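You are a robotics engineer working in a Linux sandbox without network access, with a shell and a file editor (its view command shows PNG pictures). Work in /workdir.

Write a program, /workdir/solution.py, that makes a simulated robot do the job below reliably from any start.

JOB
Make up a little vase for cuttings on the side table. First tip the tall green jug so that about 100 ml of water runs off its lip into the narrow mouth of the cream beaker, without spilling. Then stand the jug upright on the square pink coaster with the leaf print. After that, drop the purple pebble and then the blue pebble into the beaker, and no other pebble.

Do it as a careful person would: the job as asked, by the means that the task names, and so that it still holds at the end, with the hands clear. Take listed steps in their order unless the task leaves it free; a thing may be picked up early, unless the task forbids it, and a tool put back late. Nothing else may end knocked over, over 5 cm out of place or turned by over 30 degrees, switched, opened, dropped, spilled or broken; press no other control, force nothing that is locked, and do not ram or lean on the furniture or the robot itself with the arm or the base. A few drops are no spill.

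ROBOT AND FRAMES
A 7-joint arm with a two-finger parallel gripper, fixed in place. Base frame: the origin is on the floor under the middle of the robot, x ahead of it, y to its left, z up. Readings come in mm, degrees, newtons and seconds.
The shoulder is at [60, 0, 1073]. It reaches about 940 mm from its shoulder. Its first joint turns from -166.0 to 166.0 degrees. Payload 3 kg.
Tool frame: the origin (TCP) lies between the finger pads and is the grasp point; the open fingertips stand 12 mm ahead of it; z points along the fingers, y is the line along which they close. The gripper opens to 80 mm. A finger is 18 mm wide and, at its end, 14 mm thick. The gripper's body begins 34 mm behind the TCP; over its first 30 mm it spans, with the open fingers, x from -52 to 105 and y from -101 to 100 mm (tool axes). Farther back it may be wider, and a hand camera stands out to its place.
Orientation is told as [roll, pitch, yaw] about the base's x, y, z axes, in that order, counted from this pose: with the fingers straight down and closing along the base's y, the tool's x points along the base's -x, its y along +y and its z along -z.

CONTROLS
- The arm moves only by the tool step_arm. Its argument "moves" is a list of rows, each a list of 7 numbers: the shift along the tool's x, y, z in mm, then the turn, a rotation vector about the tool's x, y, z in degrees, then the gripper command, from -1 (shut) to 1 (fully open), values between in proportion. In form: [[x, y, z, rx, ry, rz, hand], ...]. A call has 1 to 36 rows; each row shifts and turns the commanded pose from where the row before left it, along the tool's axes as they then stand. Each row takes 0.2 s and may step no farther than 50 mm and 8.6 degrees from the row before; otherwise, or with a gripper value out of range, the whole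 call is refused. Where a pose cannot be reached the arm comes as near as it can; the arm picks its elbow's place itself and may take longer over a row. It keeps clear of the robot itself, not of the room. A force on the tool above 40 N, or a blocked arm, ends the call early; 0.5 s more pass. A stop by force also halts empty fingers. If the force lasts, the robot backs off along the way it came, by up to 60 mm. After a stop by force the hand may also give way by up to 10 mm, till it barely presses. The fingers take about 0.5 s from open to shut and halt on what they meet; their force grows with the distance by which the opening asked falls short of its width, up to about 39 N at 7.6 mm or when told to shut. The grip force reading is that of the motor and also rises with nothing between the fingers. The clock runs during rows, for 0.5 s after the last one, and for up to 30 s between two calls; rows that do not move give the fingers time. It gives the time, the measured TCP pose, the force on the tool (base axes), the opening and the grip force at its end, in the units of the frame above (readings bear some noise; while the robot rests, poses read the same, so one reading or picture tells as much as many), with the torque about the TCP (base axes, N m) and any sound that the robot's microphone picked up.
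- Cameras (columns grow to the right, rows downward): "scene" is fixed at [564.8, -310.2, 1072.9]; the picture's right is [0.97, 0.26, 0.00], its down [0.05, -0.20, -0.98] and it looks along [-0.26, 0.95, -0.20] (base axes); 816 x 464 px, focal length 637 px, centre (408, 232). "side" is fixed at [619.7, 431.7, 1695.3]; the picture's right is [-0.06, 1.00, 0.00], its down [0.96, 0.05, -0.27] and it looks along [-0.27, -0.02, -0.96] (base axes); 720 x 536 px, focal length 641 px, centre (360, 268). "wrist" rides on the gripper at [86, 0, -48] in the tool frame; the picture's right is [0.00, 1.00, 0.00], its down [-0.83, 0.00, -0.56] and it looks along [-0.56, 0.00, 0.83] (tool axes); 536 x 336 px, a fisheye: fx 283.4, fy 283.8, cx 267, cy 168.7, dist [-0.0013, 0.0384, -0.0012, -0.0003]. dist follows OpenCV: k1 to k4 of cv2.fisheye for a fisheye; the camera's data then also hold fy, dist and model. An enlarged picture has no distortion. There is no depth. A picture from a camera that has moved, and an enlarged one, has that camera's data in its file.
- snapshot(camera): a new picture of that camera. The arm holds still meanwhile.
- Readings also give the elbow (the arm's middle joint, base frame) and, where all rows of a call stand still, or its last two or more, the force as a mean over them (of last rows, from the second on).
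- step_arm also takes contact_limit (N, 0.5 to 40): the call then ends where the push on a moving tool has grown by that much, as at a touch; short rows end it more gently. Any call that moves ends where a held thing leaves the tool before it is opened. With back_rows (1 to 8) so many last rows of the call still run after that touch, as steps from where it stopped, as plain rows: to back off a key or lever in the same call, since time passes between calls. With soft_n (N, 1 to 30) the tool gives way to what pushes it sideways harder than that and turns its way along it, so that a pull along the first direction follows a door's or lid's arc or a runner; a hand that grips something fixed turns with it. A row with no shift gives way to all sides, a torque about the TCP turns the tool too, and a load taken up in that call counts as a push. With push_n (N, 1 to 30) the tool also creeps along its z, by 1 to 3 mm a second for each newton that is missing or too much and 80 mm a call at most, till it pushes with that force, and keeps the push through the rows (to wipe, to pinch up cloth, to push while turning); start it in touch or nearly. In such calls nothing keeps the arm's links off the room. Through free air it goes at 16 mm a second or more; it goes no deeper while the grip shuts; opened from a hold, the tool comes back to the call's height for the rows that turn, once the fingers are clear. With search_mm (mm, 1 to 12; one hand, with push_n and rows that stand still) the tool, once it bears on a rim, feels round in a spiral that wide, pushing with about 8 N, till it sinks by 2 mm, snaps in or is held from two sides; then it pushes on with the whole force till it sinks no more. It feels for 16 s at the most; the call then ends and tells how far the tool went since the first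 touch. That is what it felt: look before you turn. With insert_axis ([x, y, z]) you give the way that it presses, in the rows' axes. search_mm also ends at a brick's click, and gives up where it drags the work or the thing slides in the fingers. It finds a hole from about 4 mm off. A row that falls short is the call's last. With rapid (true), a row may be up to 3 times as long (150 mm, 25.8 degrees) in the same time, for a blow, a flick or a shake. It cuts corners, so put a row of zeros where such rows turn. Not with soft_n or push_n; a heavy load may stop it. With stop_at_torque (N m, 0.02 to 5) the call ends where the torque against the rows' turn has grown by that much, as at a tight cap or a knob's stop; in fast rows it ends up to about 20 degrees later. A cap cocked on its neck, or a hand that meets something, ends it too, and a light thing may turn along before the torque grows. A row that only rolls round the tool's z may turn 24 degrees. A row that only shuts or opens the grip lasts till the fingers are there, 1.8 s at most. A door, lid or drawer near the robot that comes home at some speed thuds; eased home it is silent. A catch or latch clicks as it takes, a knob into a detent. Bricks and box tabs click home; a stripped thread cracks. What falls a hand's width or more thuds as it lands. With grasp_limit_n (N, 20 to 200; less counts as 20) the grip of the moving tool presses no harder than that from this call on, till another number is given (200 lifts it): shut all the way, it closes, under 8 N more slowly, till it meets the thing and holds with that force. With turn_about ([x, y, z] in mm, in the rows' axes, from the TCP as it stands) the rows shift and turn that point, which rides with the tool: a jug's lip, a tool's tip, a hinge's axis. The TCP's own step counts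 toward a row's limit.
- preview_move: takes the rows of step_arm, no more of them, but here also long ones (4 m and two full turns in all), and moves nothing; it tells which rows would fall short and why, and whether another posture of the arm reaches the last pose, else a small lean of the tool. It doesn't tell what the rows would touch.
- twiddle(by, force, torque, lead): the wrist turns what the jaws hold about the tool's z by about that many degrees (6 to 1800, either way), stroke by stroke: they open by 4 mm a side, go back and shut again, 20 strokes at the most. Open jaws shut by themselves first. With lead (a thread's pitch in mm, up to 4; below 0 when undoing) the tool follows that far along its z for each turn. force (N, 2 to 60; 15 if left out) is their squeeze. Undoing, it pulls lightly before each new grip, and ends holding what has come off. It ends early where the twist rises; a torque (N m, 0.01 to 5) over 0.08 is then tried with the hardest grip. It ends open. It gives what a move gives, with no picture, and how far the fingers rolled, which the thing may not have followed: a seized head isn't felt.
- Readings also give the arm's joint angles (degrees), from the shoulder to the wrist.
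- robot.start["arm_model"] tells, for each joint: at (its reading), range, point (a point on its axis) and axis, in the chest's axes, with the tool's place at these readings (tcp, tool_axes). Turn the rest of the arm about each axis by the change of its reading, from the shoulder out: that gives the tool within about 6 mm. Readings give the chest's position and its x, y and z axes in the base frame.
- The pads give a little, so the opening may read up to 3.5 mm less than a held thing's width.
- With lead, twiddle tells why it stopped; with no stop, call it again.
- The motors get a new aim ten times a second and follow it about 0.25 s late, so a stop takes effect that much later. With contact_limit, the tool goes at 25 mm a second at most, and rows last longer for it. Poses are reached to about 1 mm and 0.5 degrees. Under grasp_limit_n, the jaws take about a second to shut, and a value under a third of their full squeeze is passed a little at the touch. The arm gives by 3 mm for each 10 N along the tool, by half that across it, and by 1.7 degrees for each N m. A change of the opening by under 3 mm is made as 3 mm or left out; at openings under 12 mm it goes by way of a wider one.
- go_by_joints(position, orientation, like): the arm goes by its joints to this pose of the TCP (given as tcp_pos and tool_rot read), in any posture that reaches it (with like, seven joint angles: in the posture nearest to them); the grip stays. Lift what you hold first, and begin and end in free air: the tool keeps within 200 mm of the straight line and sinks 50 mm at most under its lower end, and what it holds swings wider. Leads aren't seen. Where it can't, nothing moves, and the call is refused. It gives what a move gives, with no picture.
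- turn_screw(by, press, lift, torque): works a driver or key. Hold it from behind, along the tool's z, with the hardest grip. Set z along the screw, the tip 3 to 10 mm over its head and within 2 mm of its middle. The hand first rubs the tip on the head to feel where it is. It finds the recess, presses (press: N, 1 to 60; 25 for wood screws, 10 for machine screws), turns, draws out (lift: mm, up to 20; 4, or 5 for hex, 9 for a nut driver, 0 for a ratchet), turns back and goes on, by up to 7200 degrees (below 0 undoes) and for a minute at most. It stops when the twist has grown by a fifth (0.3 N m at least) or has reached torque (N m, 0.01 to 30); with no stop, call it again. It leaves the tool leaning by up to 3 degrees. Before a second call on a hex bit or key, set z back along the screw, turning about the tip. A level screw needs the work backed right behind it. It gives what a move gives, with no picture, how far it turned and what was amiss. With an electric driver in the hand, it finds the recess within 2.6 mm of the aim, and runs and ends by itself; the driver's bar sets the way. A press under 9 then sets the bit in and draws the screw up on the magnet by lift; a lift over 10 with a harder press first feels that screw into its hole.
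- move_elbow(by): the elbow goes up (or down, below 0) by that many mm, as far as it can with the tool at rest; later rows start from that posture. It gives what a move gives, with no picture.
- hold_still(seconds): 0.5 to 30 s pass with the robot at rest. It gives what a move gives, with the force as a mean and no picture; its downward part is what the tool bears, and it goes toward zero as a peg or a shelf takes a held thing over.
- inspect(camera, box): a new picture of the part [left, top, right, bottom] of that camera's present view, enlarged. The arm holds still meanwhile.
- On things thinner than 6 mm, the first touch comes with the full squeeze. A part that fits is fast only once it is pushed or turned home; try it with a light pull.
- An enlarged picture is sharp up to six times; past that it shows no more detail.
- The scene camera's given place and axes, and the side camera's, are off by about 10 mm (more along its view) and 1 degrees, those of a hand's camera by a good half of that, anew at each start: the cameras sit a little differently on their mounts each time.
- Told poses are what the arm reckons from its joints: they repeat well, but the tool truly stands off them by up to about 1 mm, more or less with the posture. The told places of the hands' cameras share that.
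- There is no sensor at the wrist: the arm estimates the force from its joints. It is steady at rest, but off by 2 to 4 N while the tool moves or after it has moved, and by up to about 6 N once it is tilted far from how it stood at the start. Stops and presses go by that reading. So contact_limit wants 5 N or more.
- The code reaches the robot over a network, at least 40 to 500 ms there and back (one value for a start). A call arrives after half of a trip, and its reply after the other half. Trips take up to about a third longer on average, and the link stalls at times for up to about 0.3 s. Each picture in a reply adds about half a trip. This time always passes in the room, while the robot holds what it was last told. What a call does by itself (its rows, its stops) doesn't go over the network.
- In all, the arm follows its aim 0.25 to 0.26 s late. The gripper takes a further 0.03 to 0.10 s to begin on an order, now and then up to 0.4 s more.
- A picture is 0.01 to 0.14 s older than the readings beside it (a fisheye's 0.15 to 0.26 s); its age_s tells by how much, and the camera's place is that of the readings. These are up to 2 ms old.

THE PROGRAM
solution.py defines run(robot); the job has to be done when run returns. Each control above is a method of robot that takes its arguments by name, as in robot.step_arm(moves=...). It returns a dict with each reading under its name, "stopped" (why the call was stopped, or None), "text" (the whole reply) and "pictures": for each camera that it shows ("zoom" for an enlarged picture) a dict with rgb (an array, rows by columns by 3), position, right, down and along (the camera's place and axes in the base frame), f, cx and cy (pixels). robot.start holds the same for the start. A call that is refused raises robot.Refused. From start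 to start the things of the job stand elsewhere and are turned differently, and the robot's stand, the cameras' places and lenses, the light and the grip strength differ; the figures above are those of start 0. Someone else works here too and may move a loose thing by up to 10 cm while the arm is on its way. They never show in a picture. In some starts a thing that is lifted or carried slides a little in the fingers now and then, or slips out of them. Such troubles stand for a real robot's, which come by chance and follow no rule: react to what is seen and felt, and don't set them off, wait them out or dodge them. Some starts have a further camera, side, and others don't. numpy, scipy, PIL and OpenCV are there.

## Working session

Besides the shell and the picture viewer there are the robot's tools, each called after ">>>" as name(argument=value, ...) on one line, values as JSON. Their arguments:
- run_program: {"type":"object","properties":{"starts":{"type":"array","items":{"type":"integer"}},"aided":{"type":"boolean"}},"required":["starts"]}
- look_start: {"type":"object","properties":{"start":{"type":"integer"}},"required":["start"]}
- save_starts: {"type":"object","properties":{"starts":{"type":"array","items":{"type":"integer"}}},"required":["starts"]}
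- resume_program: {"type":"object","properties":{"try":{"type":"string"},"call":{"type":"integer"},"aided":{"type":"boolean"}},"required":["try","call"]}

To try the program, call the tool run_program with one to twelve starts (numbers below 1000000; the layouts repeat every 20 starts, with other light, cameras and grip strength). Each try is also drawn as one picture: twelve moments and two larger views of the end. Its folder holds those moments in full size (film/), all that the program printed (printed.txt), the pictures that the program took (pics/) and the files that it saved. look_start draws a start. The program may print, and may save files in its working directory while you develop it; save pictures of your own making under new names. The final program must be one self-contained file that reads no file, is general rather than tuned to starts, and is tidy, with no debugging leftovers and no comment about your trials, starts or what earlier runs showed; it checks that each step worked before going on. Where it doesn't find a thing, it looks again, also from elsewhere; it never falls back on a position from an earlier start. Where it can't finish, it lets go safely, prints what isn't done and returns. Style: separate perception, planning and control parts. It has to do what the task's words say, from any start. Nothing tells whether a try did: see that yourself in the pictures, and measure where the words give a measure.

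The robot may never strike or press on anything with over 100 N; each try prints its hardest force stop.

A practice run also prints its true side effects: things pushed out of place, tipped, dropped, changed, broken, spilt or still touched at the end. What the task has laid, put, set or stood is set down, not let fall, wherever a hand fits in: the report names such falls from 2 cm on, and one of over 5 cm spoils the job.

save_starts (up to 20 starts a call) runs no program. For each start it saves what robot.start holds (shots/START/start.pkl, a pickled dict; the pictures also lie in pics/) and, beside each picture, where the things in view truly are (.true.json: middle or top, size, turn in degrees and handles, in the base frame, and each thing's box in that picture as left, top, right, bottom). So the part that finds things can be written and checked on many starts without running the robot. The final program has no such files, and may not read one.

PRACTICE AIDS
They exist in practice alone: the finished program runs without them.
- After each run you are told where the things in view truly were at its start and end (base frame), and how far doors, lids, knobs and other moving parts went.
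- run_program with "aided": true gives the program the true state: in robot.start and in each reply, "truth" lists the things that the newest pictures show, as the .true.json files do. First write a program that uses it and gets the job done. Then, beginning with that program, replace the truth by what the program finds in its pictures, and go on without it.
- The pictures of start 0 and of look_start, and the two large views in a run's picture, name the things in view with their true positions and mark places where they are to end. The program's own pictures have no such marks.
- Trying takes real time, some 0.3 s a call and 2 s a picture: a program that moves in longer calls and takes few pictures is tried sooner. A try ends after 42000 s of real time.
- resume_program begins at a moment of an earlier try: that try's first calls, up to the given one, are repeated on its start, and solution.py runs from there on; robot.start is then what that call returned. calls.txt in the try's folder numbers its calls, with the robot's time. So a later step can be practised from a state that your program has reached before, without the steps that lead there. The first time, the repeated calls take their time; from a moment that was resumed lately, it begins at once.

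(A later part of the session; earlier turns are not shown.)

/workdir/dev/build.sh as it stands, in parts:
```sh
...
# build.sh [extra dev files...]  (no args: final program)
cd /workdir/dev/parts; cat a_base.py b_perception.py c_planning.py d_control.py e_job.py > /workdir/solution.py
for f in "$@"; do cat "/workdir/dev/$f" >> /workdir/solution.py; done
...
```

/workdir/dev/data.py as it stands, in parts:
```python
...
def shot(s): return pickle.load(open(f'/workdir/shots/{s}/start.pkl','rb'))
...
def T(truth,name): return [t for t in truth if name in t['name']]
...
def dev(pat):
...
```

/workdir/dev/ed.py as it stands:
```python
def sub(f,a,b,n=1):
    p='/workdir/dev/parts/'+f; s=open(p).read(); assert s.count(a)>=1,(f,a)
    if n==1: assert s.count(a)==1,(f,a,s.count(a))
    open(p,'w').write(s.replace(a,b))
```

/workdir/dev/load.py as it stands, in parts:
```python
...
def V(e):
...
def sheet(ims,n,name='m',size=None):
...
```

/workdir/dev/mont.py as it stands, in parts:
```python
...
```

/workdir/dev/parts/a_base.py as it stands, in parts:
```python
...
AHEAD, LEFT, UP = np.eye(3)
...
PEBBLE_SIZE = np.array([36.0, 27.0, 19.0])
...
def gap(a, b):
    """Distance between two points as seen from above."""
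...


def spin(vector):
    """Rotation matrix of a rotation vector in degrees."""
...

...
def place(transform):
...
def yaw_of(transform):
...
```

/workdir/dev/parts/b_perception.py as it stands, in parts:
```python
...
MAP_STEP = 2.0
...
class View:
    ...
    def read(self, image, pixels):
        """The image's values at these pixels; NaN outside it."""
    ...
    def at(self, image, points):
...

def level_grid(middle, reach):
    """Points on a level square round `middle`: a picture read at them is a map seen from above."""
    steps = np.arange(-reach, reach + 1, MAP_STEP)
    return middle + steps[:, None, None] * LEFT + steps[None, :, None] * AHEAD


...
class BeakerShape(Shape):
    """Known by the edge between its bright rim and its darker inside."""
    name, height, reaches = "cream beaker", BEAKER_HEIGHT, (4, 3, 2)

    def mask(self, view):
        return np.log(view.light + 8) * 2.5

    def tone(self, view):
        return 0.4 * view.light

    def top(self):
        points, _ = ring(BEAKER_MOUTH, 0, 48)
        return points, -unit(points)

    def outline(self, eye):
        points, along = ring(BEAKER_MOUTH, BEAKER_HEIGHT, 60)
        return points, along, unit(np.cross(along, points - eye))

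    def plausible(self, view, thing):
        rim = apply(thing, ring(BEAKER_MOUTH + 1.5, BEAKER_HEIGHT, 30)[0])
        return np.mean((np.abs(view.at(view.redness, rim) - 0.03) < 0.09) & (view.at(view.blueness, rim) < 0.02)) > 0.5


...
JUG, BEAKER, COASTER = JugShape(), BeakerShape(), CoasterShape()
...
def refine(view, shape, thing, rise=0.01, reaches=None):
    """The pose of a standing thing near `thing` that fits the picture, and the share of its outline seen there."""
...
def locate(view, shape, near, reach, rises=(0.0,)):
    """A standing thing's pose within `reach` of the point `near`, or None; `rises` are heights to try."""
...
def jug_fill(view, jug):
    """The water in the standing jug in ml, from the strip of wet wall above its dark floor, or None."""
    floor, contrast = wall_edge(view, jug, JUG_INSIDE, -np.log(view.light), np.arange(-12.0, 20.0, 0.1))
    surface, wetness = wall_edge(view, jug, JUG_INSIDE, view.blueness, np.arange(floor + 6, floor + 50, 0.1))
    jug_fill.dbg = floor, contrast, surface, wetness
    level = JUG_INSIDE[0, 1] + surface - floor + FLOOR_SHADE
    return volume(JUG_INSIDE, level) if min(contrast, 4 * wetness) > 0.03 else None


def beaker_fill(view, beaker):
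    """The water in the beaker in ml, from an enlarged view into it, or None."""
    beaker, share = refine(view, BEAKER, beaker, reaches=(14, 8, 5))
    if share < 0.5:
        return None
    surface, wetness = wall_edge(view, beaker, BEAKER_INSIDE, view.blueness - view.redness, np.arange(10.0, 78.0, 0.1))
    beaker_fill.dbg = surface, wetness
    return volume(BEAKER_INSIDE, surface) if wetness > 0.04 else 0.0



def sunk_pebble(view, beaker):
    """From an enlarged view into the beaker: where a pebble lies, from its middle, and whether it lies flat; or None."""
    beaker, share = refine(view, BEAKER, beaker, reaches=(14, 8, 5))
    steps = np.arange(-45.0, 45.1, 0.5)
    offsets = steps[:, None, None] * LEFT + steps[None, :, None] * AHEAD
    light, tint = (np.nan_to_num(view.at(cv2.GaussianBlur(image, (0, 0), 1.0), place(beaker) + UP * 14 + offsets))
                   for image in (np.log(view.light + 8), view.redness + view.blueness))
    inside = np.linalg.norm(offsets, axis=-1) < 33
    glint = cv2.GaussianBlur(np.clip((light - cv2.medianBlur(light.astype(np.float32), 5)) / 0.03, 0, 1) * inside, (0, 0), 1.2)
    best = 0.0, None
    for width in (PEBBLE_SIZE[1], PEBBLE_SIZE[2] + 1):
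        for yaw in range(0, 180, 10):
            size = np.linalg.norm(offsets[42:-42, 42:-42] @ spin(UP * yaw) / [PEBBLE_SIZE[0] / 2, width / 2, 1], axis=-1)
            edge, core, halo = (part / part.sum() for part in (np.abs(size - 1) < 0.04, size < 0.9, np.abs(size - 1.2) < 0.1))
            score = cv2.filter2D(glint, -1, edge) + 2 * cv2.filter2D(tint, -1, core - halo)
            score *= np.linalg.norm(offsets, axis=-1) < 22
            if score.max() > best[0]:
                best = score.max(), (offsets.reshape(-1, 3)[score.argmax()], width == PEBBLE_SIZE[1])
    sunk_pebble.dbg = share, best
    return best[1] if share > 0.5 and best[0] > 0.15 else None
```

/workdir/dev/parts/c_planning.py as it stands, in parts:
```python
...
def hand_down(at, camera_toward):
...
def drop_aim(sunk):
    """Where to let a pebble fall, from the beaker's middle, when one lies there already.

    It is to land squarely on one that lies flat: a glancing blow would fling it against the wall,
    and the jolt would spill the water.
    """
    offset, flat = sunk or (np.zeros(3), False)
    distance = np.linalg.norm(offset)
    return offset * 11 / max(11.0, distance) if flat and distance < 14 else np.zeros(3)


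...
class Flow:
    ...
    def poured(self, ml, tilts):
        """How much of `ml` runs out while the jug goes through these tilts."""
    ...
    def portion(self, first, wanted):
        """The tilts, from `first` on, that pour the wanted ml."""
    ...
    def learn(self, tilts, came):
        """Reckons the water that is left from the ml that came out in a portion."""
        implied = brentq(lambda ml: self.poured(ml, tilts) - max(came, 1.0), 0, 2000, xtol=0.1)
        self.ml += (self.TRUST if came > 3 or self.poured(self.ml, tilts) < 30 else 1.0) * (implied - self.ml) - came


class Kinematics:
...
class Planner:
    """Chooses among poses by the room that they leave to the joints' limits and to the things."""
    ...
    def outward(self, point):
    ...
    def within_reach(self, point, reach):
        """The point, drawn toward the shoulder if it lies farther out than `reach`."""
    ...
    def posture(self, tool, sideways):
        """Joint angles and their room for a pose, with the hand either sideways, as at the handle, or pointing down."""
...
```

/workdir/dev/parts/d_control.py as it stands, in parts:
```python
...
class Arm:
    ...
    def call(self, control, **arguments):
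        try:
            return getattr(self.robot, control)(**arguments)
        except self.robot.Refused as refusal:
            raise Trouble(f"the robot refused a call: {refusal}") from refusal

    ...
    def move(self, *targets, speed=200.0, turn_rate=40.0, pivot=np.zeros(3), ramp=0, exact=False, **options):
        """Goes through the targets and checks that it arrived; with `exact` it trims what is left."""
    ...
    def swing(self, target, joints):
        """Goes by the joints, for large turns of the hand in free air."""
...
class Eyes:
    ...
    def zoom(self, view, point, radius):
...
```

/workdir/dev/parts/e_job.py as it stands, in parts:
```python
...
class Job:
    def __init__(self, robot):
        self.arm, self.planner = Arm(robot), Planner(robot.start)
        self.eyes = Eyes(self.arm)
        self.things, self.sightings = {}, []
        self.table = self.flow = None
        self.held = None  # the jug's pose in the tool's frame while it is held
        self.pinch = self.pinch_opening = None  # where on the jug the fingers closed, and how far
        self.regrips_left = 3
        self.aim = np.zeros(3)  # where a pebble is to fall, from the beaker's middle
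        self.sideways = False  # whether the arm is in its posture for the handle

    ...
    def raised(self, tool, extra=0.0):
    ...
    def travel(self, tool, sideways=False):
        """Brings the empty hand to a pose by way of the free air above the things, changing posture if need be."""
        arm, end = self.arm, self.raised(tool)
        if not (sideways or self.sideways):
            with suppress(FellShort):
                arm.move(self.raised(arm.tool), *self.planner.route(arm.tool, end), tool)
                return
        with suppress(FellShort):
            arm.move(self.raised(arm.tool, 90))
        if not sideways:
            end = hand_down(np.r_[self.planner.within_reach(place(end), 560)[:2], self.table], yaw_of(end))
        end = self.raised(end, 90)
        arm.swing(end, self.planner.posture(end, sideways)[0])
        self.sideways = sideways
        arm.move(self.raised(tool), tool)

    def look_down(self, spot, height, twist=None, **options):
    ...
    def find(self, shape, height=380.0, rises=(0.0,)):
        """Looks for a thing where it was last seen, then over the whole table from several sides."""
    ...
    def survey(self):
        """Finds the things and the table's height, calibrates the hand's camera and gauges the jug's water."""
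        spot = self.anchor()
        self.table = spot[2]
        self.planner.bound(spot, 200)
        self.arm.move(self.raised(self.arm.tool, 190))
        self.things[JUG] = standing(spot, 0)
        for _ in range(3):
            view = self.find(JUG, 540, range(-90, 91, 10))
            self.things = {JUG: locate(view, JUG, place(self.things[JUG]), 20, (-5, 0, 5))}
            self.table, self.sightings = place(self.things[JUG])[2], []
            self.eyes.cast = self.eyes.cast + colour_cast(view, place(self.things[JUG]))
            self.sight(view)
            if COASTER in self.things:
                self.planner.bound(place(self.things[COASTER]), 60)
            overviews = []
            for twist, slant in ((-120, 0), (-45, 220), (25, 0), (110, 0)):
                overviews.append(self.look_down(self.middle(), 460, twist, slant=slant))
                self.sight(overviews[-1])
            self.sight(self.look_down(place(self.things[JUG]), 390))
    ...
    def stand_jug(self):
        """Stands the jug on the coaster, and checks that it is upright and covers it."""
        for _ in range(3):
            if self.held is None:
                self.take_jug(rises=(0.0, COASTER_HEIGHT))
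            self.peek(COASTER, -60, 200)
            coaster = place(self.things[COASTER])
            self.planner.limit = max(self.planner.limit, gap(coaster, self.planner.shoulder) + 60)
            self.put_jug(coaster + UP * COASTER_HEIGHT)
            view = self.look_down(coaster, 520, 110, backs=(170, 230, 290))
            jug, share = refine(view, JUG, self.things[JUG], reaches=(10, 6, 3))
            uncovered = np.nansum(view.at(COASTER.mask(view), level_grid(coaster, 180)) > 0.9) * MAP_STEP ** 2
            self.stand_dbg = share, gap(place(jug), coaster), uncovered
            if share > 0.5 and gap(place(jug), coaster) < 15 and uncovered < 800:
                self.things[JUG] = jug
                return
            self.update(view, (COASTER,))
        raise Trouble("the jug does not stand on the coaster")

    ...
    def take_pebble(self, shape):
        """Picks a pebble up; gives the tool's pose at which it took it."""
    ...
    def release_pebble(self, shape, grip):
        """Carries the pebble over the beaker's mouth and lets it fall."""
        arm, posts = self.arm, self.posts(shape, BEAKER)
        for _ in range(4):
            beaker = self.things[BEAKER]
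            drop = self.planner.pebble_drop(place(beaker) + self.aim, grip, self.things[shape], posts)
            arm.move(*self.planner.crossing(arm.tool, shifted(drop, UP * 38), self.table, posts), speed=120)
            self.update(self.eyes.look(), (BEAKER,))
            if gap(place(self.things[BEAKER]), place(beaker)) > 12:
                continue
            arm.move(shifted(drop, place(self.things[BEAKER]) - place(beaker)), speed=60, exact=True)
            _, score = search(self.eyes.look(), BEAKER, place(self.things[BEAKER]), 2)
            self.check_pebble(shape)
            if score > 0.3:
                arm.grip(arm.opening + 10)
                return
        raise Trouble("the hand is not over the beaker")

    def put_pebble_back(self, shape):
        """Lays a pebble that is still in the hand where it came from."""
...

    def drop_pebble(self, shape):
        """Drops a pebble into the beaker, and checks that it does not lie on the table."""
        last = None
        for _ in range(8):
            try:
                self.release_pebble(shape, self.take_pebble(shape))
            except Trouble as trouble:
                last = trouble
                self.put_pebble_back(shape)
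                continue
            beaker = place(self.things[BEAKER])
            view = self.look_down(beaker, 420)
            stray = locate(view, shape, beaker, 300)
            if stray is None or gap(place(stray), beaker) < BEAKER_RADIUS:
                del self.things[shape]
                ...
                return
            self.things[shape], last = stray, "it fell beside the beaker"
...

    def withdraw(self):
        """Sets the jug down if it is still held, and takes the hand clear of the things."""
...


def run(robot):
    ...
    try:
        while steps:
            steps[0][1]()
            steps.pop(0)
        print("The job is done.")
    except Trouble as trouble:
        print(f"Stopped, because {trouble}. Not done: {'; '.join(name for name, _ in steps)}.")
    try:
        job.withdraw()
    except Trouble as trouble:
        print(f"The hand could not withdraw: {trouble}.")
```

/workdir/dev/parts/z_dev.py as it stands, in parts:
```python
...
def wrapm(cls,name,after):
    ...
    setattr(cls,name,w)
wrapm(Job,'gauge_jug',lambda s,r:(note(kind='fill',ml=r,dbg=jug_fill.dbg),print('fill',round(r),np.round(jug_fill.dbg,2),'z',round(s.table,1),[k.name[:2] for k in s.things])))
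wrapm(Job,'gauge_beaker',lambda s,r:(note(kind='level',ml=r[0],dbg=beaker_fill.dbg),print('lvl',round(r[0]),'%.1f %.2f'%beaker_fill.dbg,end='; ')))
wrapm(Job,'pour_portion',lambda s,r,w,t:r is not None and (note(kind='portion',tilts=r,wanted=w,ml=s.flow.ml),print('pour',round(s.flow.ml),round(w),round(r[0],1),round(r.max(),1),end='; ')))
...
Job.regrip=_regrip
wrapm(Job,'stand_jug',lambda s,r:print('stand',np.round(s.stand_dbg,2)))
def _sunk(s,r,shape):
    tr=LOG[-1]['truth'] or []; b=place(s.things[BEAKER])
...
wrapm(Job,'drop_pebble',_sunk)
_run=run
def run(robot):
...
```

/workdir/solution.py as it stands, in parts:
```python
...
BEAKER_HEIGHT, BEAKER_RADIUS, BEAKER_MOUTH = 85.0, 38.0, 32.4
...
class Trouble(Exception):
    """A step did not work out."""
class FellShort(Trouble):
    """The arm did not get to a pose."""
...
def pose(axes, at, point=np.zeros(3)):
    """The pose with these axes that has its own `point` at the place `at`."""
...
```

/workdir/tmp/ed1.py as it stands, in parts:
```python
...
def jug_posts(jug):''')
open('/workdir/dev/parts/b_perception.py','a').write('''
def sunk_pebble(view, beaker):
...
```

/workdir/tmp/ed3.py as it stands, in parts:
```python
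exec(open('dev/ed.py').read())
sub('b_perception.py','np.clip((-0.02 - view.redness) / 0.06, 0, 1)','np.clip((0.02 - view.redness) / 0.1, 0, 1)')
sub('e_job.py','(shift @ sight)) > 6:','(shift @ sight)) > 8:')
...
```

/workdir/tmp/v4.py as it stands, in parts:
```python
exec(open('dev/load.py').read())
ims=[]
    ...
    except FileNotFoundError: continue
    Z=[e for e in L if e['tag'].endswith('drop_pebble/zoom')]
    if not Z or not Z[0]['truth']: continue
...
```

View /workdir/tmp/m.png

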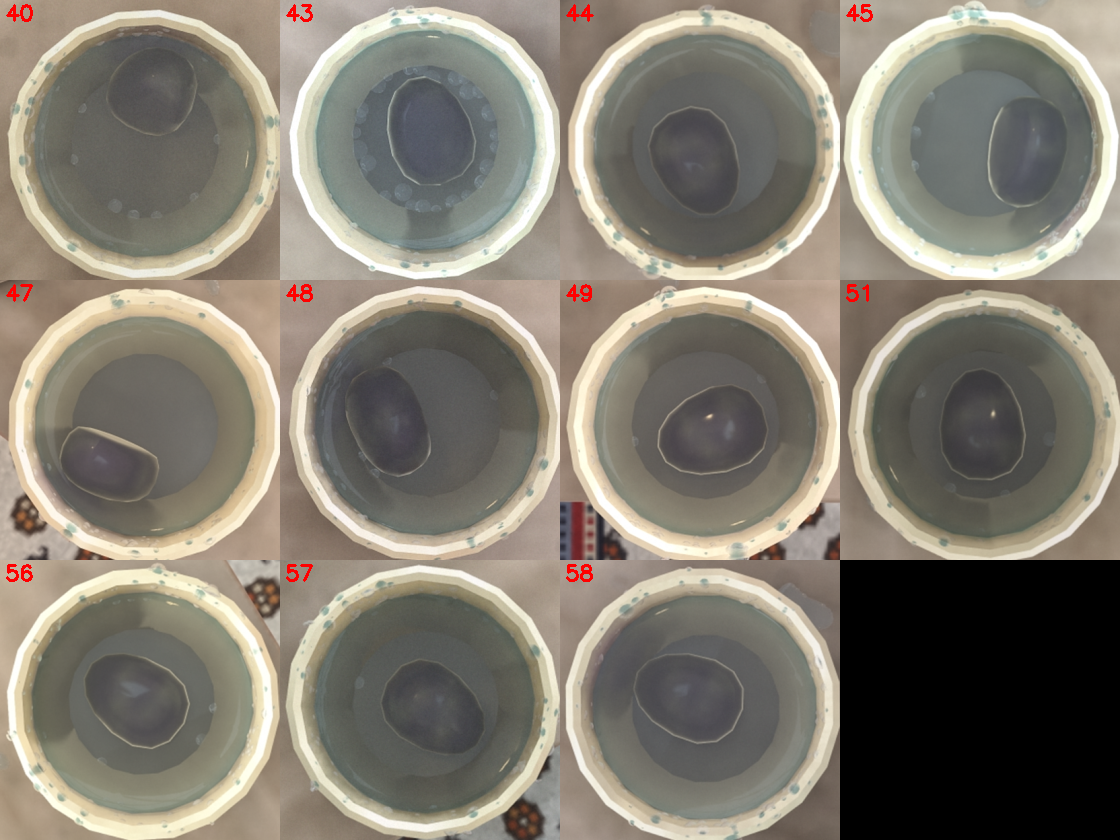

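```bash
cd /workdir; cat > tmp/v5.py <<'EOF'
exec(open('dev/load.py').read())
ims=[]
for s,(L,N) in dev('054*').items():
    Z=[e for e in L if e['tag'].endswith('drop_pebble/zoom')]
    if len(Z)<2: continue
    out=[]
    for e in Z:
        v=V(e); b=refine(v,BEAKER,e['things']['cream beaker'],reaches=(14,8,5))[0]
        g=level_grid(place(b)+UP*18,30); ins=np.linalg.norm((g-place(b))[...,:2],axis=-1)<27
        for img in (v.blueness,v.blueness-v.redness):
            m=cv2.blur(v.at(cv2.blur(img,(9,9)),g),(5,5))[ins]; out.append(round(float(m.max()-np.percentile(m,15)),2))
    print(s,out)
    im=cv2.resize(e['pic']['rgb'][60:-60,60:-60],(200,200),interpolation=cv2.INTER_AREA); cv2.putText(im,str(s),(5,20),0,0.7,(255,0,0),2); ims.append(im)
sheet(ims,6)
EOF
python3 tmp/v5.py
```

```text
40 [0.09, 0.08, 0.09, 0.12]
43 [0.14, 0.12, 0.15, 0.16]
44 [0.1, 0.08, 0.16, 0.2]
45 [0.13, 0.12, 0.18, 0.23]
47 [0.17, 0.14, 0.15, 0.16]
48 [0.13, 0.12, 0.12, 0.13]
49 [0.13, 0.12, 0.15, 0.19]
51 [0.11, 0.1, 0.16, 0.2]
56 [0.12, 0.13, 0.13, 0.17]
57 [0.1, 0.09, 0.12, 0.16]
58 [0.1, 0.1, 0.13, 0.16]
```

View /workdir/tmp/m.png

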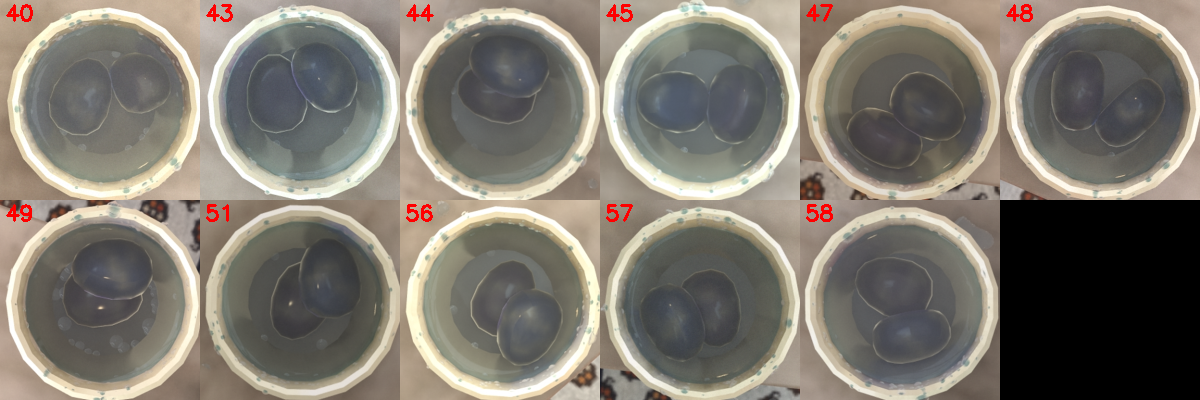

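```bash
cd /workdir; cat > tmp/ed4.py <<'EOF'
exec(open('dev/ed.py').read())
p='/workdir/dev/parts/b_perception.py'; s=open(p).read(); s=s[:s.index('def sunk_pebble(')]
s+='''def sunk_pebbles(view, beaker):
    """Up to two pebbles under the beaker's water, by their colour and their glinting edges in an enlarged view.

    Gives for each its offset from the beaker's middle and whether it lies flat.
    """
    beaker, _ = refine(view, BEAKER, beaker, reaches=(14, 8, 5))
    grid = level_grid(np.zeros(3), 45, 0.5)
    out = np.linalg.norm(grid, axis=-1)
    light, tint = (np.nan_to_num(view.at(cv2.GaussianBlur(image, (0, 0), 1.0), place(beaker) + UP * 14 + grid))
                   for image in (np.log(view.light + 8), view.redness + view.blueness))
    glint = cv2.GaussianBlur(np.clip((light - cv2.medianBlur(light, 5)) / 0.03, 0, 1) * (out < 33), (0, 0), 1.2)
    free, pebbles = out < 22, []

    def size(points, width, yaw):
        return np.linalg.norm(points @ spin(UP * yaw) / [PEBBLE_SIZE[0], width, 1], axis=-1) * 2

    def match(width, yaw):
        sizes = size(level_grid(np.zeros(3), 24, 0.5), width, yaw)
        edge, core, halo = (part / part.sum() for part in (abs(sizes - 1) < 0.04, sizes < 0.9, abs(sizes - 1.2) < 0.1))
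        score = (cv2.filter2D(glint, -1, edge - halo) + cv2.filter2D(tint, -1, core - halo)) * free
        return score.max(), width, yaw, grid.reshape(-1, 3)[score.argmax()]

    sunk_pebbles.dbg=[]
    for _ in range(2):
        score, width, yaw, offset = max((match(width, yaw) for width in (27, 24, 20) for yaw in range(0, 180, 10)),
                                        key=lambda found: found[0])
        sunk_pebbles.dbg.append(round(float(score),2))
        if score < 0.12:
            break
        pebbles.append((offset, width == PEBBLE_SIZE[1]))
        sizes = size(grid - offset, width, yaw)
        glint, free = glint * (sizes > 1.15), free & (sizes > 0.8)
    return pebbles


'''
open(p,'w').write(s)
sub('b_perception.py','def level_grid(middle, reach):','def level_grid(middle, reach, step=MAP_STEP):')
sub('b_perception.py','steps = np.arange(-reach, reach + 1, MAP_STEP)','steps = np.arange(-reach, reach + step / 2, step)')
EOF
python3 tmp/ed4.py; cat > tmp/v4.py <<'EOF'
exec(open('dev/load.py').read())
for pat in sys.argv[1:]:
  for d in sorted(glob.glob('runs/'+pat)):
    try: L,N=pickle.load(open(d+'/dev.pkl','rb'))
    except FileNotFoundError: continue
    Z=[e for e in L if e['tag'].endswith('/zoom') and 'drop_pebble' in e['tag']]
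    if not Z: continue
    e=Z[0]; tr=None
    if e['truth']:
        b=np.array(T(e['truth'],'beaker')[0]['centre'],float); ins=[t for t in T(e['truth'],'pebble') if gap(t['centre'],b)<36]; tr=ins and (np.array(ins[0]['centre'][:2])-b[:2],ins[0].get('tilt'))
    r=sunk_pebbles(V(e),e['things']['cream beaker']); print(d[5:],*(tr or []),*(r and (r[0][0][:2],int(r[0][1]))),sunk_pebbles.dbg,end=' ')
    for e in Z[1:]: sunk_pebbles(V(e),e['things']['cream beaker']); print(sunk_pebbles.dbg,end=' ')
    G=[e for e in L if e['tag'].endswith('gauge_beaker/zoom')]
    if G: sunk_pebbles(V(G[-1]),G[-1]['things']['cream beaker']); print('none:',sunk_pebbles.dbg,end='')
    print()
EOF
python3 tmp/v4.py '04[7-9]*' '05[0-3]*' '054*'
```

```text
047_start24 [1. 4.] 0 [2.  4.5] 1 [0.43, 0.12] [0.34, 0.29] 
048_start24 [15.  6.] 111 [15.   6.5] 0 [0.4, 0.13] [0.33, 0.27] 
049_start24 [-4. 16.] 81 [-3.  14.5] 0 [0.38, 0.09] [0.37, 0.36] 
050_start24 [ 13. -10.] 109 [12.5 -9.5] 0 [0.5, 0.11] [0.39, 0.37] 
051_start24 [-1. -8.] 0 [-0.5 -7.5] 1 [0.43, 0.08] [0.4, 0.35] 
052_start24 [-7. -9.] 20 [-6.5 -9. ] 1 [0.42, 0.14] [0.39, 0.29] 
053_start24 [0. 2.] 0 [0.5 2. ] 1 [0.3, 0.19] [0.25, 0.18] 
054_start40 [ -3. -18.] 121 [ -6.  -17.5] 1 [0.22, 0.16] [0.32, 0.21] none: [0.09]
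054_start43 [-1.  2.] 168 [1.5 5. ] 1 [0.36, 0.14] [0.32, 0.25] none: [0.06]
054_start44 [-6. -1.] 0 [-6.  -0.5] 1 [0.32, 0.16] [0.29, 0.14] none: [0.07]
054_start45 [-12.  -9.] 122 [-12.  -9.] 1 [0.31, 0.09] [0.33, 0.24] none: [0.07]
054_start47 [-11.  14.] 94 [-10.5  14.5] 0 [0.43, 0.12] [0.4, 0.36] none: [0.07]
054_start48 [10.  9.] 65 [8.5 7. ] 1 [0.3, 0.11] [0.29, 0.27] none: [0.06]
054_start49 [-3.  0.] 0 [-4.  0.] 1 [0.43, 0.11] [0.26, 0.23] none: [0.08]
054_start51 [0. 0.] 0 [-0.5 -0.5] 1 [0.39, 0.13] [0.3, 0.15] none: [0.07]
054_start56 [-1. -2.] 0 [-0.5 -2. ] 1 [0.35, 0.1] [0.34, 0.25] none: [0.1]
054_start57 [-4.  1.] 0 [-2.5  1. ] 1 [0.22, 0.1] [0.2, 0.19] none: [0.09]
054_start58 [-6. -3.] 0 [-5.5 -3. ] 1 [0.43, 0.09] [0.38, 0.35] none: [0.06]
```

```bash
cd /workdir; cat > tmp/v6.py <<'EOF'
exec(open('dev/load.py').read())
def maps(e):
    view=V(e); beaker, _ = refine(view, BEAKER, e['things']['cream beaker'], reaches=(14, 8, 5))
    grid = level_grid(np.zeros(3), 45, 0.5); out = np.linalg.norm(grid, axis=-1)
    light, b, r = (np.nan_to_num(view.at(cv2.GaussianBlur(image, (0, 0), 1.5), place(beaker) + UP * 14 + grid)) for image in (np.log(view.light + 8), view.blueness,view.redness))
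    g=np.clip((light - cv2.medianBlur(light, 5)) / 0.03, 0, 1)
    ref=np.median(b[(out>29)&(out<33)]); 
    return g*(out<31), b-ref, out, r-np.median(r[(out>29)&(out<33)])
for d in sorted(glob.glob('runs/04[7-9]*')+glob.glob('runs/05[0-4]*')):
    L,N=pickle.load(open(d+'/dev.pkl','rb')); Z=[e for e in L if e['tag'].endswith('/zoom') and 'drop_pebble' in e['tag']]
    if len(Z)<2: continue
    M=[maps(e) for e in Z]
    print(d[5:],'glint',[int((m[0]>0.6).sum()/4) for m in M],'blue',[round(float(m[1][m[2]<29].mean()),3) for m in M],'b-r',[round(float((m[1]-m[3])[m[2]<29].mean()),3) for m in M],'maxdiff %.2f'%cv2.blur((M[1][1]-M[1][3]-M[0][1]+M[0][3])*(M[0][2]<30),(25,25)).max())
EOF
python3 tmp/v6.py
```

```text
047_start24 glint [150, 205] blue [0.075, 0.072] b-r [0.076, 0.074] maxdiff 0.09
048_start24 glint [122, 199] blue [0.072, 0.081] b-r [0.077, 0.09] maxdiff 0.14
049_start24 glint [102, 186] blue [0.07, 0.05] b-r [0.075, 0.054] maxdiff 0.08
050_start24 glint [132, 203] blue [0.071, 0.077] b-r [0.074, 0.085] maxdiff 0.13
051_start24 glint [100, 182] blue [0.064, 0.068] b-r [0.066, 0.072] maxdiff 0.11
052_start24 glint [151, 194] blue [0.064, 0.07] b-r [0.068, 0.081] maxdiff 0.17
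053_start24 glint [178, 147] blue [0.073, 0.072] b-r [0.078, 0.082] maxdiff 0.13
054_start40 glint [104, 175] blue [0.038, 0.034] b-r [0.027, 0.029] maxdiff 0.06
054_start43 glint [180, 212] blue [0.07, 0.065] b-r [0.06, 0.061] maxdiff 0.06
054_start44 glint [97, 124] blue [0.052, 0.063] b-r [0.049, 0.066] maxdiff 0.14
054_start45 glint [84, 152] blue [0.063, 0.088] b-r [0.065, 0.098] maxdiff 0.18
054_start47 glint [114, 197] blue [0.084, 0.082] b-r [0.085, 0.084] maxdiff 0.08
054_start48 glint [104, 198] blue [0.06, 0.05] b-r [0.051, 0.041] maxdiff 0.07
054_start49 glint [122, 217] blue [0.068, 0.076] b-r [0.062, 0.084] maxdiff 0.14
054_start51 glint [136, 141] blue [0.064, 0.065] b-r [0.057, 0.066] maxdiff 0.11
054_start56 glint [102, 153] blue [0.073, 0.076] b-r [0.076, 0.085] maxdiff 0.11
054_start57 glint [74, 124] blue [0.052, 0.064] b-r [0.047, 0.063] maxdiff 0.12
054_start58 glint [122, 194] blue [0.063, 0.055] b-r [0.06, 0.057] maxdiff 0.09
```

```bash
cd /workdir; grep -h "refused\|fell short" runs/0[2-5]*/printed.txt | cut -c1-260; grep -n -i "refus" runs/032_start38/calls.txt | head; grep -c go_by_joints runs/054*/calls.txt | cut -d: -f2 | tr '\n' ' '; grep -h "STOP" runs/0[2-5]*/printed.txt | grep -v "left the tool" | cut -c1-200 | head
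```

```text
TROUBLE  the arm fell short of its aim [-22.9, -34.5, 63.9, 128.8, 54.1, 48.3, 118.8] time_s: 5.7
TROUBLE  the arm fell short of its aim [-57.6, -84.6, 56.7, 142.0, 88.4, 87.5, 118.5] time_s: 8.0
TROUBLE  the arm fell short of its aim [-20.1, -35.4, 56.0, 134.5, 54.9, 47.2, 118.9] time_s: 6.2
TROUBLE  the arm fell short of its aim [-67.9, -74.5, 64.9, 128.5, 88.2, 78.8, 118.5] time_s: 6.5
TROUBLE  the arm fell short of its aim [-20.3, -38.1, 47.4, 140.6, 53.4, 46.3, 118.5] time_s: 6.4
TROUBLE  the arm fell short of its aim [-66.9, -79.5, 61.5, 134.1, 90.1, 83.4, 118.6] time_s: 8.2
TROUBLE A the arm fell short of its aim [110.3, -98.6, -67.6, 110.6, -73.2, 84.1, -208.7] time_s: 10.5
TROUBLE  the arm fell short of its aim [-56.5, -98.6, 50.5, 149.1, 90.0, 100.9, 118.5] time_s: 9.4
TROUBLE  the arm fell short of its aim [-0.1, -50.4, 32.5, 153.2, 46.4, 50.3, 118.5] time_s: 6.6
TROUBLE  the arm fell short of its aim [-41.0, -54.3, 65.7, 130.4, 74.2, 61.9, 118.8] time_s: 6.3
TROUBLE  the arm fell short of its aim [-0.7, -56.0, 29.5, 157.0, 45.2, 52.6, 118.5] time_s: 6.0
TROUBLE  the arm fell short of its aim [-15.1, -34.9, 52.5, 136.2, 50.0, 45.9, 118.6] time_s: 6.6
peb 0 lean 0 yaw 0 25.7 25.7; TROUBLE Z0 the arm fell short of its aim [88.7, -41.6, -33.9, 173.7, -80.3, 34.2, -90.0] 
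peb 0 lean 16 yaw 0 25.6 25.6; TROUBLE Z0 the arm fell short of its aim [85.3, -42.0, -34.8, 173.8, -80.9, 35.4, -89.1] 
TROUBLE V the arm fell short of its aim [90.7, -65.7, -40.9, 173.8, -75.6, 60.5, -98.4] osition: [-0.1, -0.2, 1073.1]
trouble@ drop_pebble/take_pebble/travel/move 114 the arm fell short of its aim
trouble@ drop_pebble/take_pebble/find/travel/move 115 the arm fell short of its aim
trouble@ drop_pebble/take_pebble/find/travel/move 117 the arm fell short of its aim
trouble@ drop_pebble/take_pebble/find/travel/move 119 the arm fell short of its aim
trouble@ drop_pebble/take_pebble/find/travel/move 121 the arm fell short of its aim
trouble@ drop_pebble 121 the arm fell short of its aim
Stopped, because the arm fell short of its aim. Not done: drop the purple pebble into the beaker; drop the blue pebble into the beaker.
trouble@ dump/swing/drive/_logged 238 the robot refused a call: it found no way there; nothing moved
Stopped, because the robot refused a call: it found no way there; nothing moved. Not done: drop the purple pebble into the beaker; drop the blue pebble into the beaker.
trouble@ dump/swing/drive/_logged 194 the robot refused a call: it found no way there; nothing moved
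Stopped, because the robot refused a call: it found no way there; nothing moved. Not done: drop the purple pebble into the beaker; drop the blue pebble into the beaker.
trouble@ drop_pebble/take_pebble/find/travel/move 209 the arm fell short of its aim
trouble@ dump/swing/drive/_logged 182 the robot refused a call: it found no way there; nothing moved
Stopped, because the robot refused a call: it found no way there; nothing moved. Not done: drop the purple pebble into the beaker; drop the blue pebble into the beaker.
trouble@ dump/swing/drive/_logged 185 the robot refused a call: it found no way there; nothing moved
Stopped, because the robot refused a call: it found no way there; nothing moved. Not done: drop the purple pebble into the beaker; drop the blue pebble into the beaker.
trouble@ take_jug/grip_handle/travel/swing/drive/_logged 62 the robot refused a call: it found no way there; nothing moved
2 2 2 2 2 2 2 2 0 2 2 2 STOP stopped in row 2: the force on the tool passed its limit at 49 N (the readings are from after the stop); the commanded pose is now the measured one
STOP stopped in row 1: the force on the tool passed its limit at 50 N (the readings are from after the stop); the commanded pose is now the measured one
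STOP stopped in row 2: the force on the tool passed its limit at 50 N (the readings are from after the stop); the commanded pose is now the measured one
```

```bash
cd /workdir; cat > tmp/h1.py <<'EOF'
exec(open('dev/load.py').read())
L,N=dev('032_start38')[38]; P=Planner(shot(18))
for e in L:
    if 50<e['t']<85:
        print(round(e['t']),e['tag'][-28:],place(e['tool']),np.round(e['q']),round(yaw_of(e['things']['green jug'])-P.outward(place(e['things']['green jug'])))%360)
print(P.arm.low,P.arm.high)
EOF
python3 tmp/h1.py; grep -n "go_by" runs/032_start38/calls.txt
```

```text
60 take_jug/find [ 521.   379.4 1002.2] [ 62.  39. -31.  75.  12. 104. -14.] 278
64 take_jug/find [ 521.8  380.  1001.5] [ 62.  40. -31.  74.  12. 105. -14.] 199
72 jug/grip_handle/jug_in_place [463.4 203.6 859.8] [-19.  48.  16. 122.  69. 102. -94.] 199
74 jug/grip_handle/jug_in_place [455.7 227.  854.6] [-17.  49.  18. 122.  70. 100. -95.] 199
77 jug/grip_handle/jug_in_place [449.3 248.8 860.9] [-16.  48.  19. 124.  73.  98. -96.] 199
80 jug/grip_handle/jug_in_place [443.3 270.5 869.1] [-15.  46.  21. 126.  75.  97. -96.] 199
84 e_jug/grip_handle/check_hold [443.3 270.3 869.6] [-15.  47.  21. 126.  75.  97. -96.] 199
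[-164.  -99. -164.    6. -164.  -33. -209.] [164.  99. 164. 174. 164. 179. 119.]
49:49 68.8 s go_by_joints
115:115 170.3 s go_by_joints
120:120 177.8 s go_by_joints
```

```bash
cd /workdir; cat > tmp/ed5.py <<'EOF'
exec(open('dev/ed.py').read())
sub('b_perception.py','    sunk_pebbles.dbg=[]\n','')
sub('b_perception.py','        sunk_pebbles.dbg.append(round(float(score),2))\n','')
sub('b_perception.py','if score < 0.12:','if score < 0.17:')
sub('b_perception.py','    jug_fill.dbg = floor, contrast, surface, wetness\n','')
sub('b_perception.py','    beaker_fill.dbg = surface, wetness\n','')
sub('e_job.py','            self.stand_dbg = share, gap(place(jug), coaster), uncovered\n','')
sub('d_control.py','raise Trouble(f"the robot refused a call: {refusal}") from refusal','raise FellShort(f"the robot refused a call: {refusal}") from refusal')
sub('c_planning.py','''    """Where to let a pebble fall, from the beaker's middle, when one lies there already.

    It is to land squarely on one that lies flat: a glancing blow would fling it against the wall,
    and the jolt would spill the water.
    """
    offset, flat = sunk or (np.zeros(3), False)
''','''    """Where to let a pebble fall, from the beaker's middle, given the pebbles that lie there already.

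    It is to land squarely on one that lies flat below the mouth, and not glance off it against the wall.
    """
    offset, flat = sunk[0] if sunk else (np.zeros(3), False)
''')
sub('c_planning.py','''        """Reckons the water that is left from the ml that came out in a portion."""
        implied = brentq(lambda ml: self.poured(ml, tilts) - max(came, 1.0), 0, 2000, xtol=0.1)
        self.ml += (self.TRUST if came > 3 or self.poured(self.ml, tilts) < 30 else 1.0) * (implied - self.ml) - came
''','''        """Reckons the water that is left from the ml that came out in a portion."""
        implied = brentq(lambda ml: self.poured(ml, tilts) - max(came, 1.0), 0, 2000, xtol=0.1)
        far_off = came < 3 and self.poured(self.ml, tilts) > 30
        self.ml += (1.0 if far_off else self.TRUST) * (implied - self.ml) - came
''')
sub('e_job.py','''        with suppress(FellShort):
            arm.move(self.raised(arm.tool, 90))
        if not sideways:
            end = hand_down(np.r_[self.planner.within_reach(place(end), 560)[:2], self.table], yaw_of(end))
        end = self.raised(end, 90)
        arm.swing(end, self.planner.posture(end, sideways)[0])
        self.sideways = sideways
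        arm.move(self.raised(tool), tool)
''','''        self.change_posture(end, sideways)
        arm.move(end, tool)

    def change_posture(self, tool, sideways):
        """Swings the arm by its joints, high above the things, into its posture for a pose."""
        for extra, reach in ((90, 560), (130, 500), (70, 530), (160, 450)):
            spot = np.r_[self.planner.within_reach(place(tool), reach)[:2], self.table]
            end = self.raised(tool if sideways else hand_down(spot, yaw_of(tool)), extra)
            with suppress(FellShort):
                self.arm.move(self.raised(self.arm.tool, extra))
            with suppress(FellShort):
                self.arm.swing(end, self.planner.posture(end, sideways)[0])
                self.sideways = sideways
                return
        raise FellShort("the arm found no way into another posture")
''')
sub('e_job.py','''            view = self.find(JUG, 540, range(-90, 91, 10))
            self.things = {JUG: locate(view, JUG, place(self.things[JUG]), 20, (-5, 0, 5))}
            self.table, self.sightings = place(self.things[JUG])[2], []
''','''            view = self.find(JUG, 540, range(-90, 91, 10))
            self.things = {JUG: refine(view, JUG, self.things[JUG], rise=20.0)[0]}
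            self.table, self.sightings = place(self.things[JUG])[2], []
''')
sub('e_job.py','''        self.aim = np.zeros(3)  # where a pebble is to fall, from the beaker's middle
''','''        self.dropped, self.sunk = 0, []  # how many pebbles have gone into the beaker, and those seen there
''')
sub('e_job.py','place(beaker) + self.aim, grip','place(beaker) + drop_aim(self.sunk), grip')
p='/workdir/dev/parts/e_job.py'; s=open(p).read(); a=s.index('    def drop_pebble'); b=s.index('    def withdraw')
s=s[:a]+'''    def pebble_went_in(self, shape, released):
        """Whether a pebble shows in the beaker, or at least was released over it and lies nowhere round it."""
        beaker = place(self.things[BEAKER])
        for twist in (None, -100, 100):
            view = self.look_down(beaker, 420, twist)
            stray = locate(view, shape, beaker, 300)
            if stray is not None and gap(place(stray), beaker) > BEAKER_RADIUS:
                self.things[shape] = stray
                return False
            self.sunk = sunk_pebbles(self.eyes.zoom(view, beaker + UP * 70, 50), self.things[BEAKER])
            if len(self.sunk) > self.dropped:
                return True
        return released

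    def drop_pebble(self, shape):
        """Drops a pebble into the beaker; takes it anew if it was moved, slipped or fell beside it."""
        last = "it fell beside the beaker"
        for _ in range(8):
            grip, released = None, False
            try:
                grip = self.take_pebble(shape)
                self.release_pebble(shape, grip)
                released = True
            except Trouble as trouble:
                last = trouble
                self.put_pebble_back(shape)
            if grip is not None and self.pebble_went_in(shape, released):
                del self.things[shape]
                self.dropped += 1
                return
        raise Trouble(last)

'''+s[b:]
s=s[:s.index('    try:\n        while steps')]+'''    try:
        while steps:
            steps[0][1]()
            steps.pop(0)
        print("The job is done.")
    except (Trouble, ValueError) as trouble:
        print(f"Stopped: {trouble}. Not done: {'; '.join(name for name, _ in steps)}.")
    try:
        job.withdraw()
    except Trouble as trouble:
        print(f"The hand could not withdraw: {trouble}.")
'''
open(p,'w').write(s)
p='/workdir/dev/parts/z_dev.py'; s=open(p).read()
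s=s.replace(",dbg=jug_fill.dbg","").replace("np.round(jug_fill.dbg,2),","").replace(",'z',round(s.table,1),[k.name[:2] for k in s.things])",",len(s.things),end='; ')").replace(",dbg=beaker_fill.dbg","").replace("'%.1f %.2f'%beaker_fill.dbg,","")
s=s.replace("wrapm(Job,'stand_jug',lambda s,r:print('stand',np.round(s.stand_dbg,2)))\n","")
a=s.index('def _sunk'); b=s.index('_run=run')
s=s[:a]+"wrapm(Job,'pebble_went_in',lambda s,r,*a:print('in',int(r),[(np.round(o[:2]).astype(int).tolist(),int(f)) for o,f in s.sunk],end='; '))\n"+s[b:]
open(p,'w').write(s)
EOF
python3 tmp/ed5.py; dev/build.sh; awk 'length>120{print FILENAME": "FNR": "length}' dev/parts/[a-e]*.py | wc -l; awk 'length>120{print substr(FILENAME,11,1) FNR": "$0}' dev/parts/[a-e]*.py; python3 -m pyflakes solution.py 2>&1 | head
```

```text
1614 /workdir/solution.py
15
b299:     return x, [(np.abs(miss) < reaches[-1] / 1.4).sum() / max(count, 25) for miss, (_, _, count) in zip(misses(x), traces)]
b371:     offset = np.linalg.lstsq(np.vstack([np.hstack([np.eye(3), view.tool[:3, :3]]) for view in views] + [0.3 * np.eye(6)[:3]]),
b388:     x, shares = fit([sighting[:2] for sighting in sightings], model, [8] * 3 + [1] * 3 + [30] + [20, 20, 5] * len(guesses),
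c112:     COURSE = np.array([0.04, 0.14, 0.28, 0.44, 0.6, 0.75, 0.87, 0.96, *[1.0] * 8, 0.8, 0.5, 0.24, 0.03, -0.12, -0.22, -0.28, -0.3])
c254:             fingers = np.array([[0, side * (opening / 2 + out), z] for side in (-1, 1) for out, z in ((8, 2), (13, -20))])
c350:         tool, rating = best_of([(12 * abs(np.sin(np.radians(turn))) + 3 * abs(np.sin(np.radians(2 * turn))) + 0.3 * abs(lean)
c359:         """The tool's pose that holds a pebble level, as it lay, just over the beaker's rim above a spot on the table."""
c373:             between = [pose(a[:3, :3] @ spin(spin_vector(a[:3, :3].T @ b[:3, :3]) * part), place(a) + (place(b) - place(a)) * part)
e26:                 for post in (jug_posts(thing) if shape is JUG else [(beaker_post if shape is BEAKER else pebble_post)(thing)])]
e151:         self.planner.bound(max((place(thing) for thing in things.values()), key=lambda at: gap(at, self.planner.shoulder)), 60)
e243:             self.arm.move(jug @ inverse(self.held), speed=speed, turn_rate=turn_rate, pivot=apply(self.held, pivot), ramp=3)
e284:             bearing_now = toward if toward is not None else self.planner.peek_bearing(spot, self.held, ahead, aside, tilt)
e393:         self.update(view, [other for other in (BEAKER, PURPLE, BLUE, GREY) if other in self.things and other is not shape])
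e443:             self.arm.move(*self.planner.crossing(self.arm.tool, backed(grip, 45), self.table, posts), backed(grip, 3), speed=90)
e487:                     self.arm.move(shifted(self.arm.tool, UP * (self.table + 120 - place(self.arm.tool)[2])), contact_limit=8)
python3.13: No module named pyflakes
```

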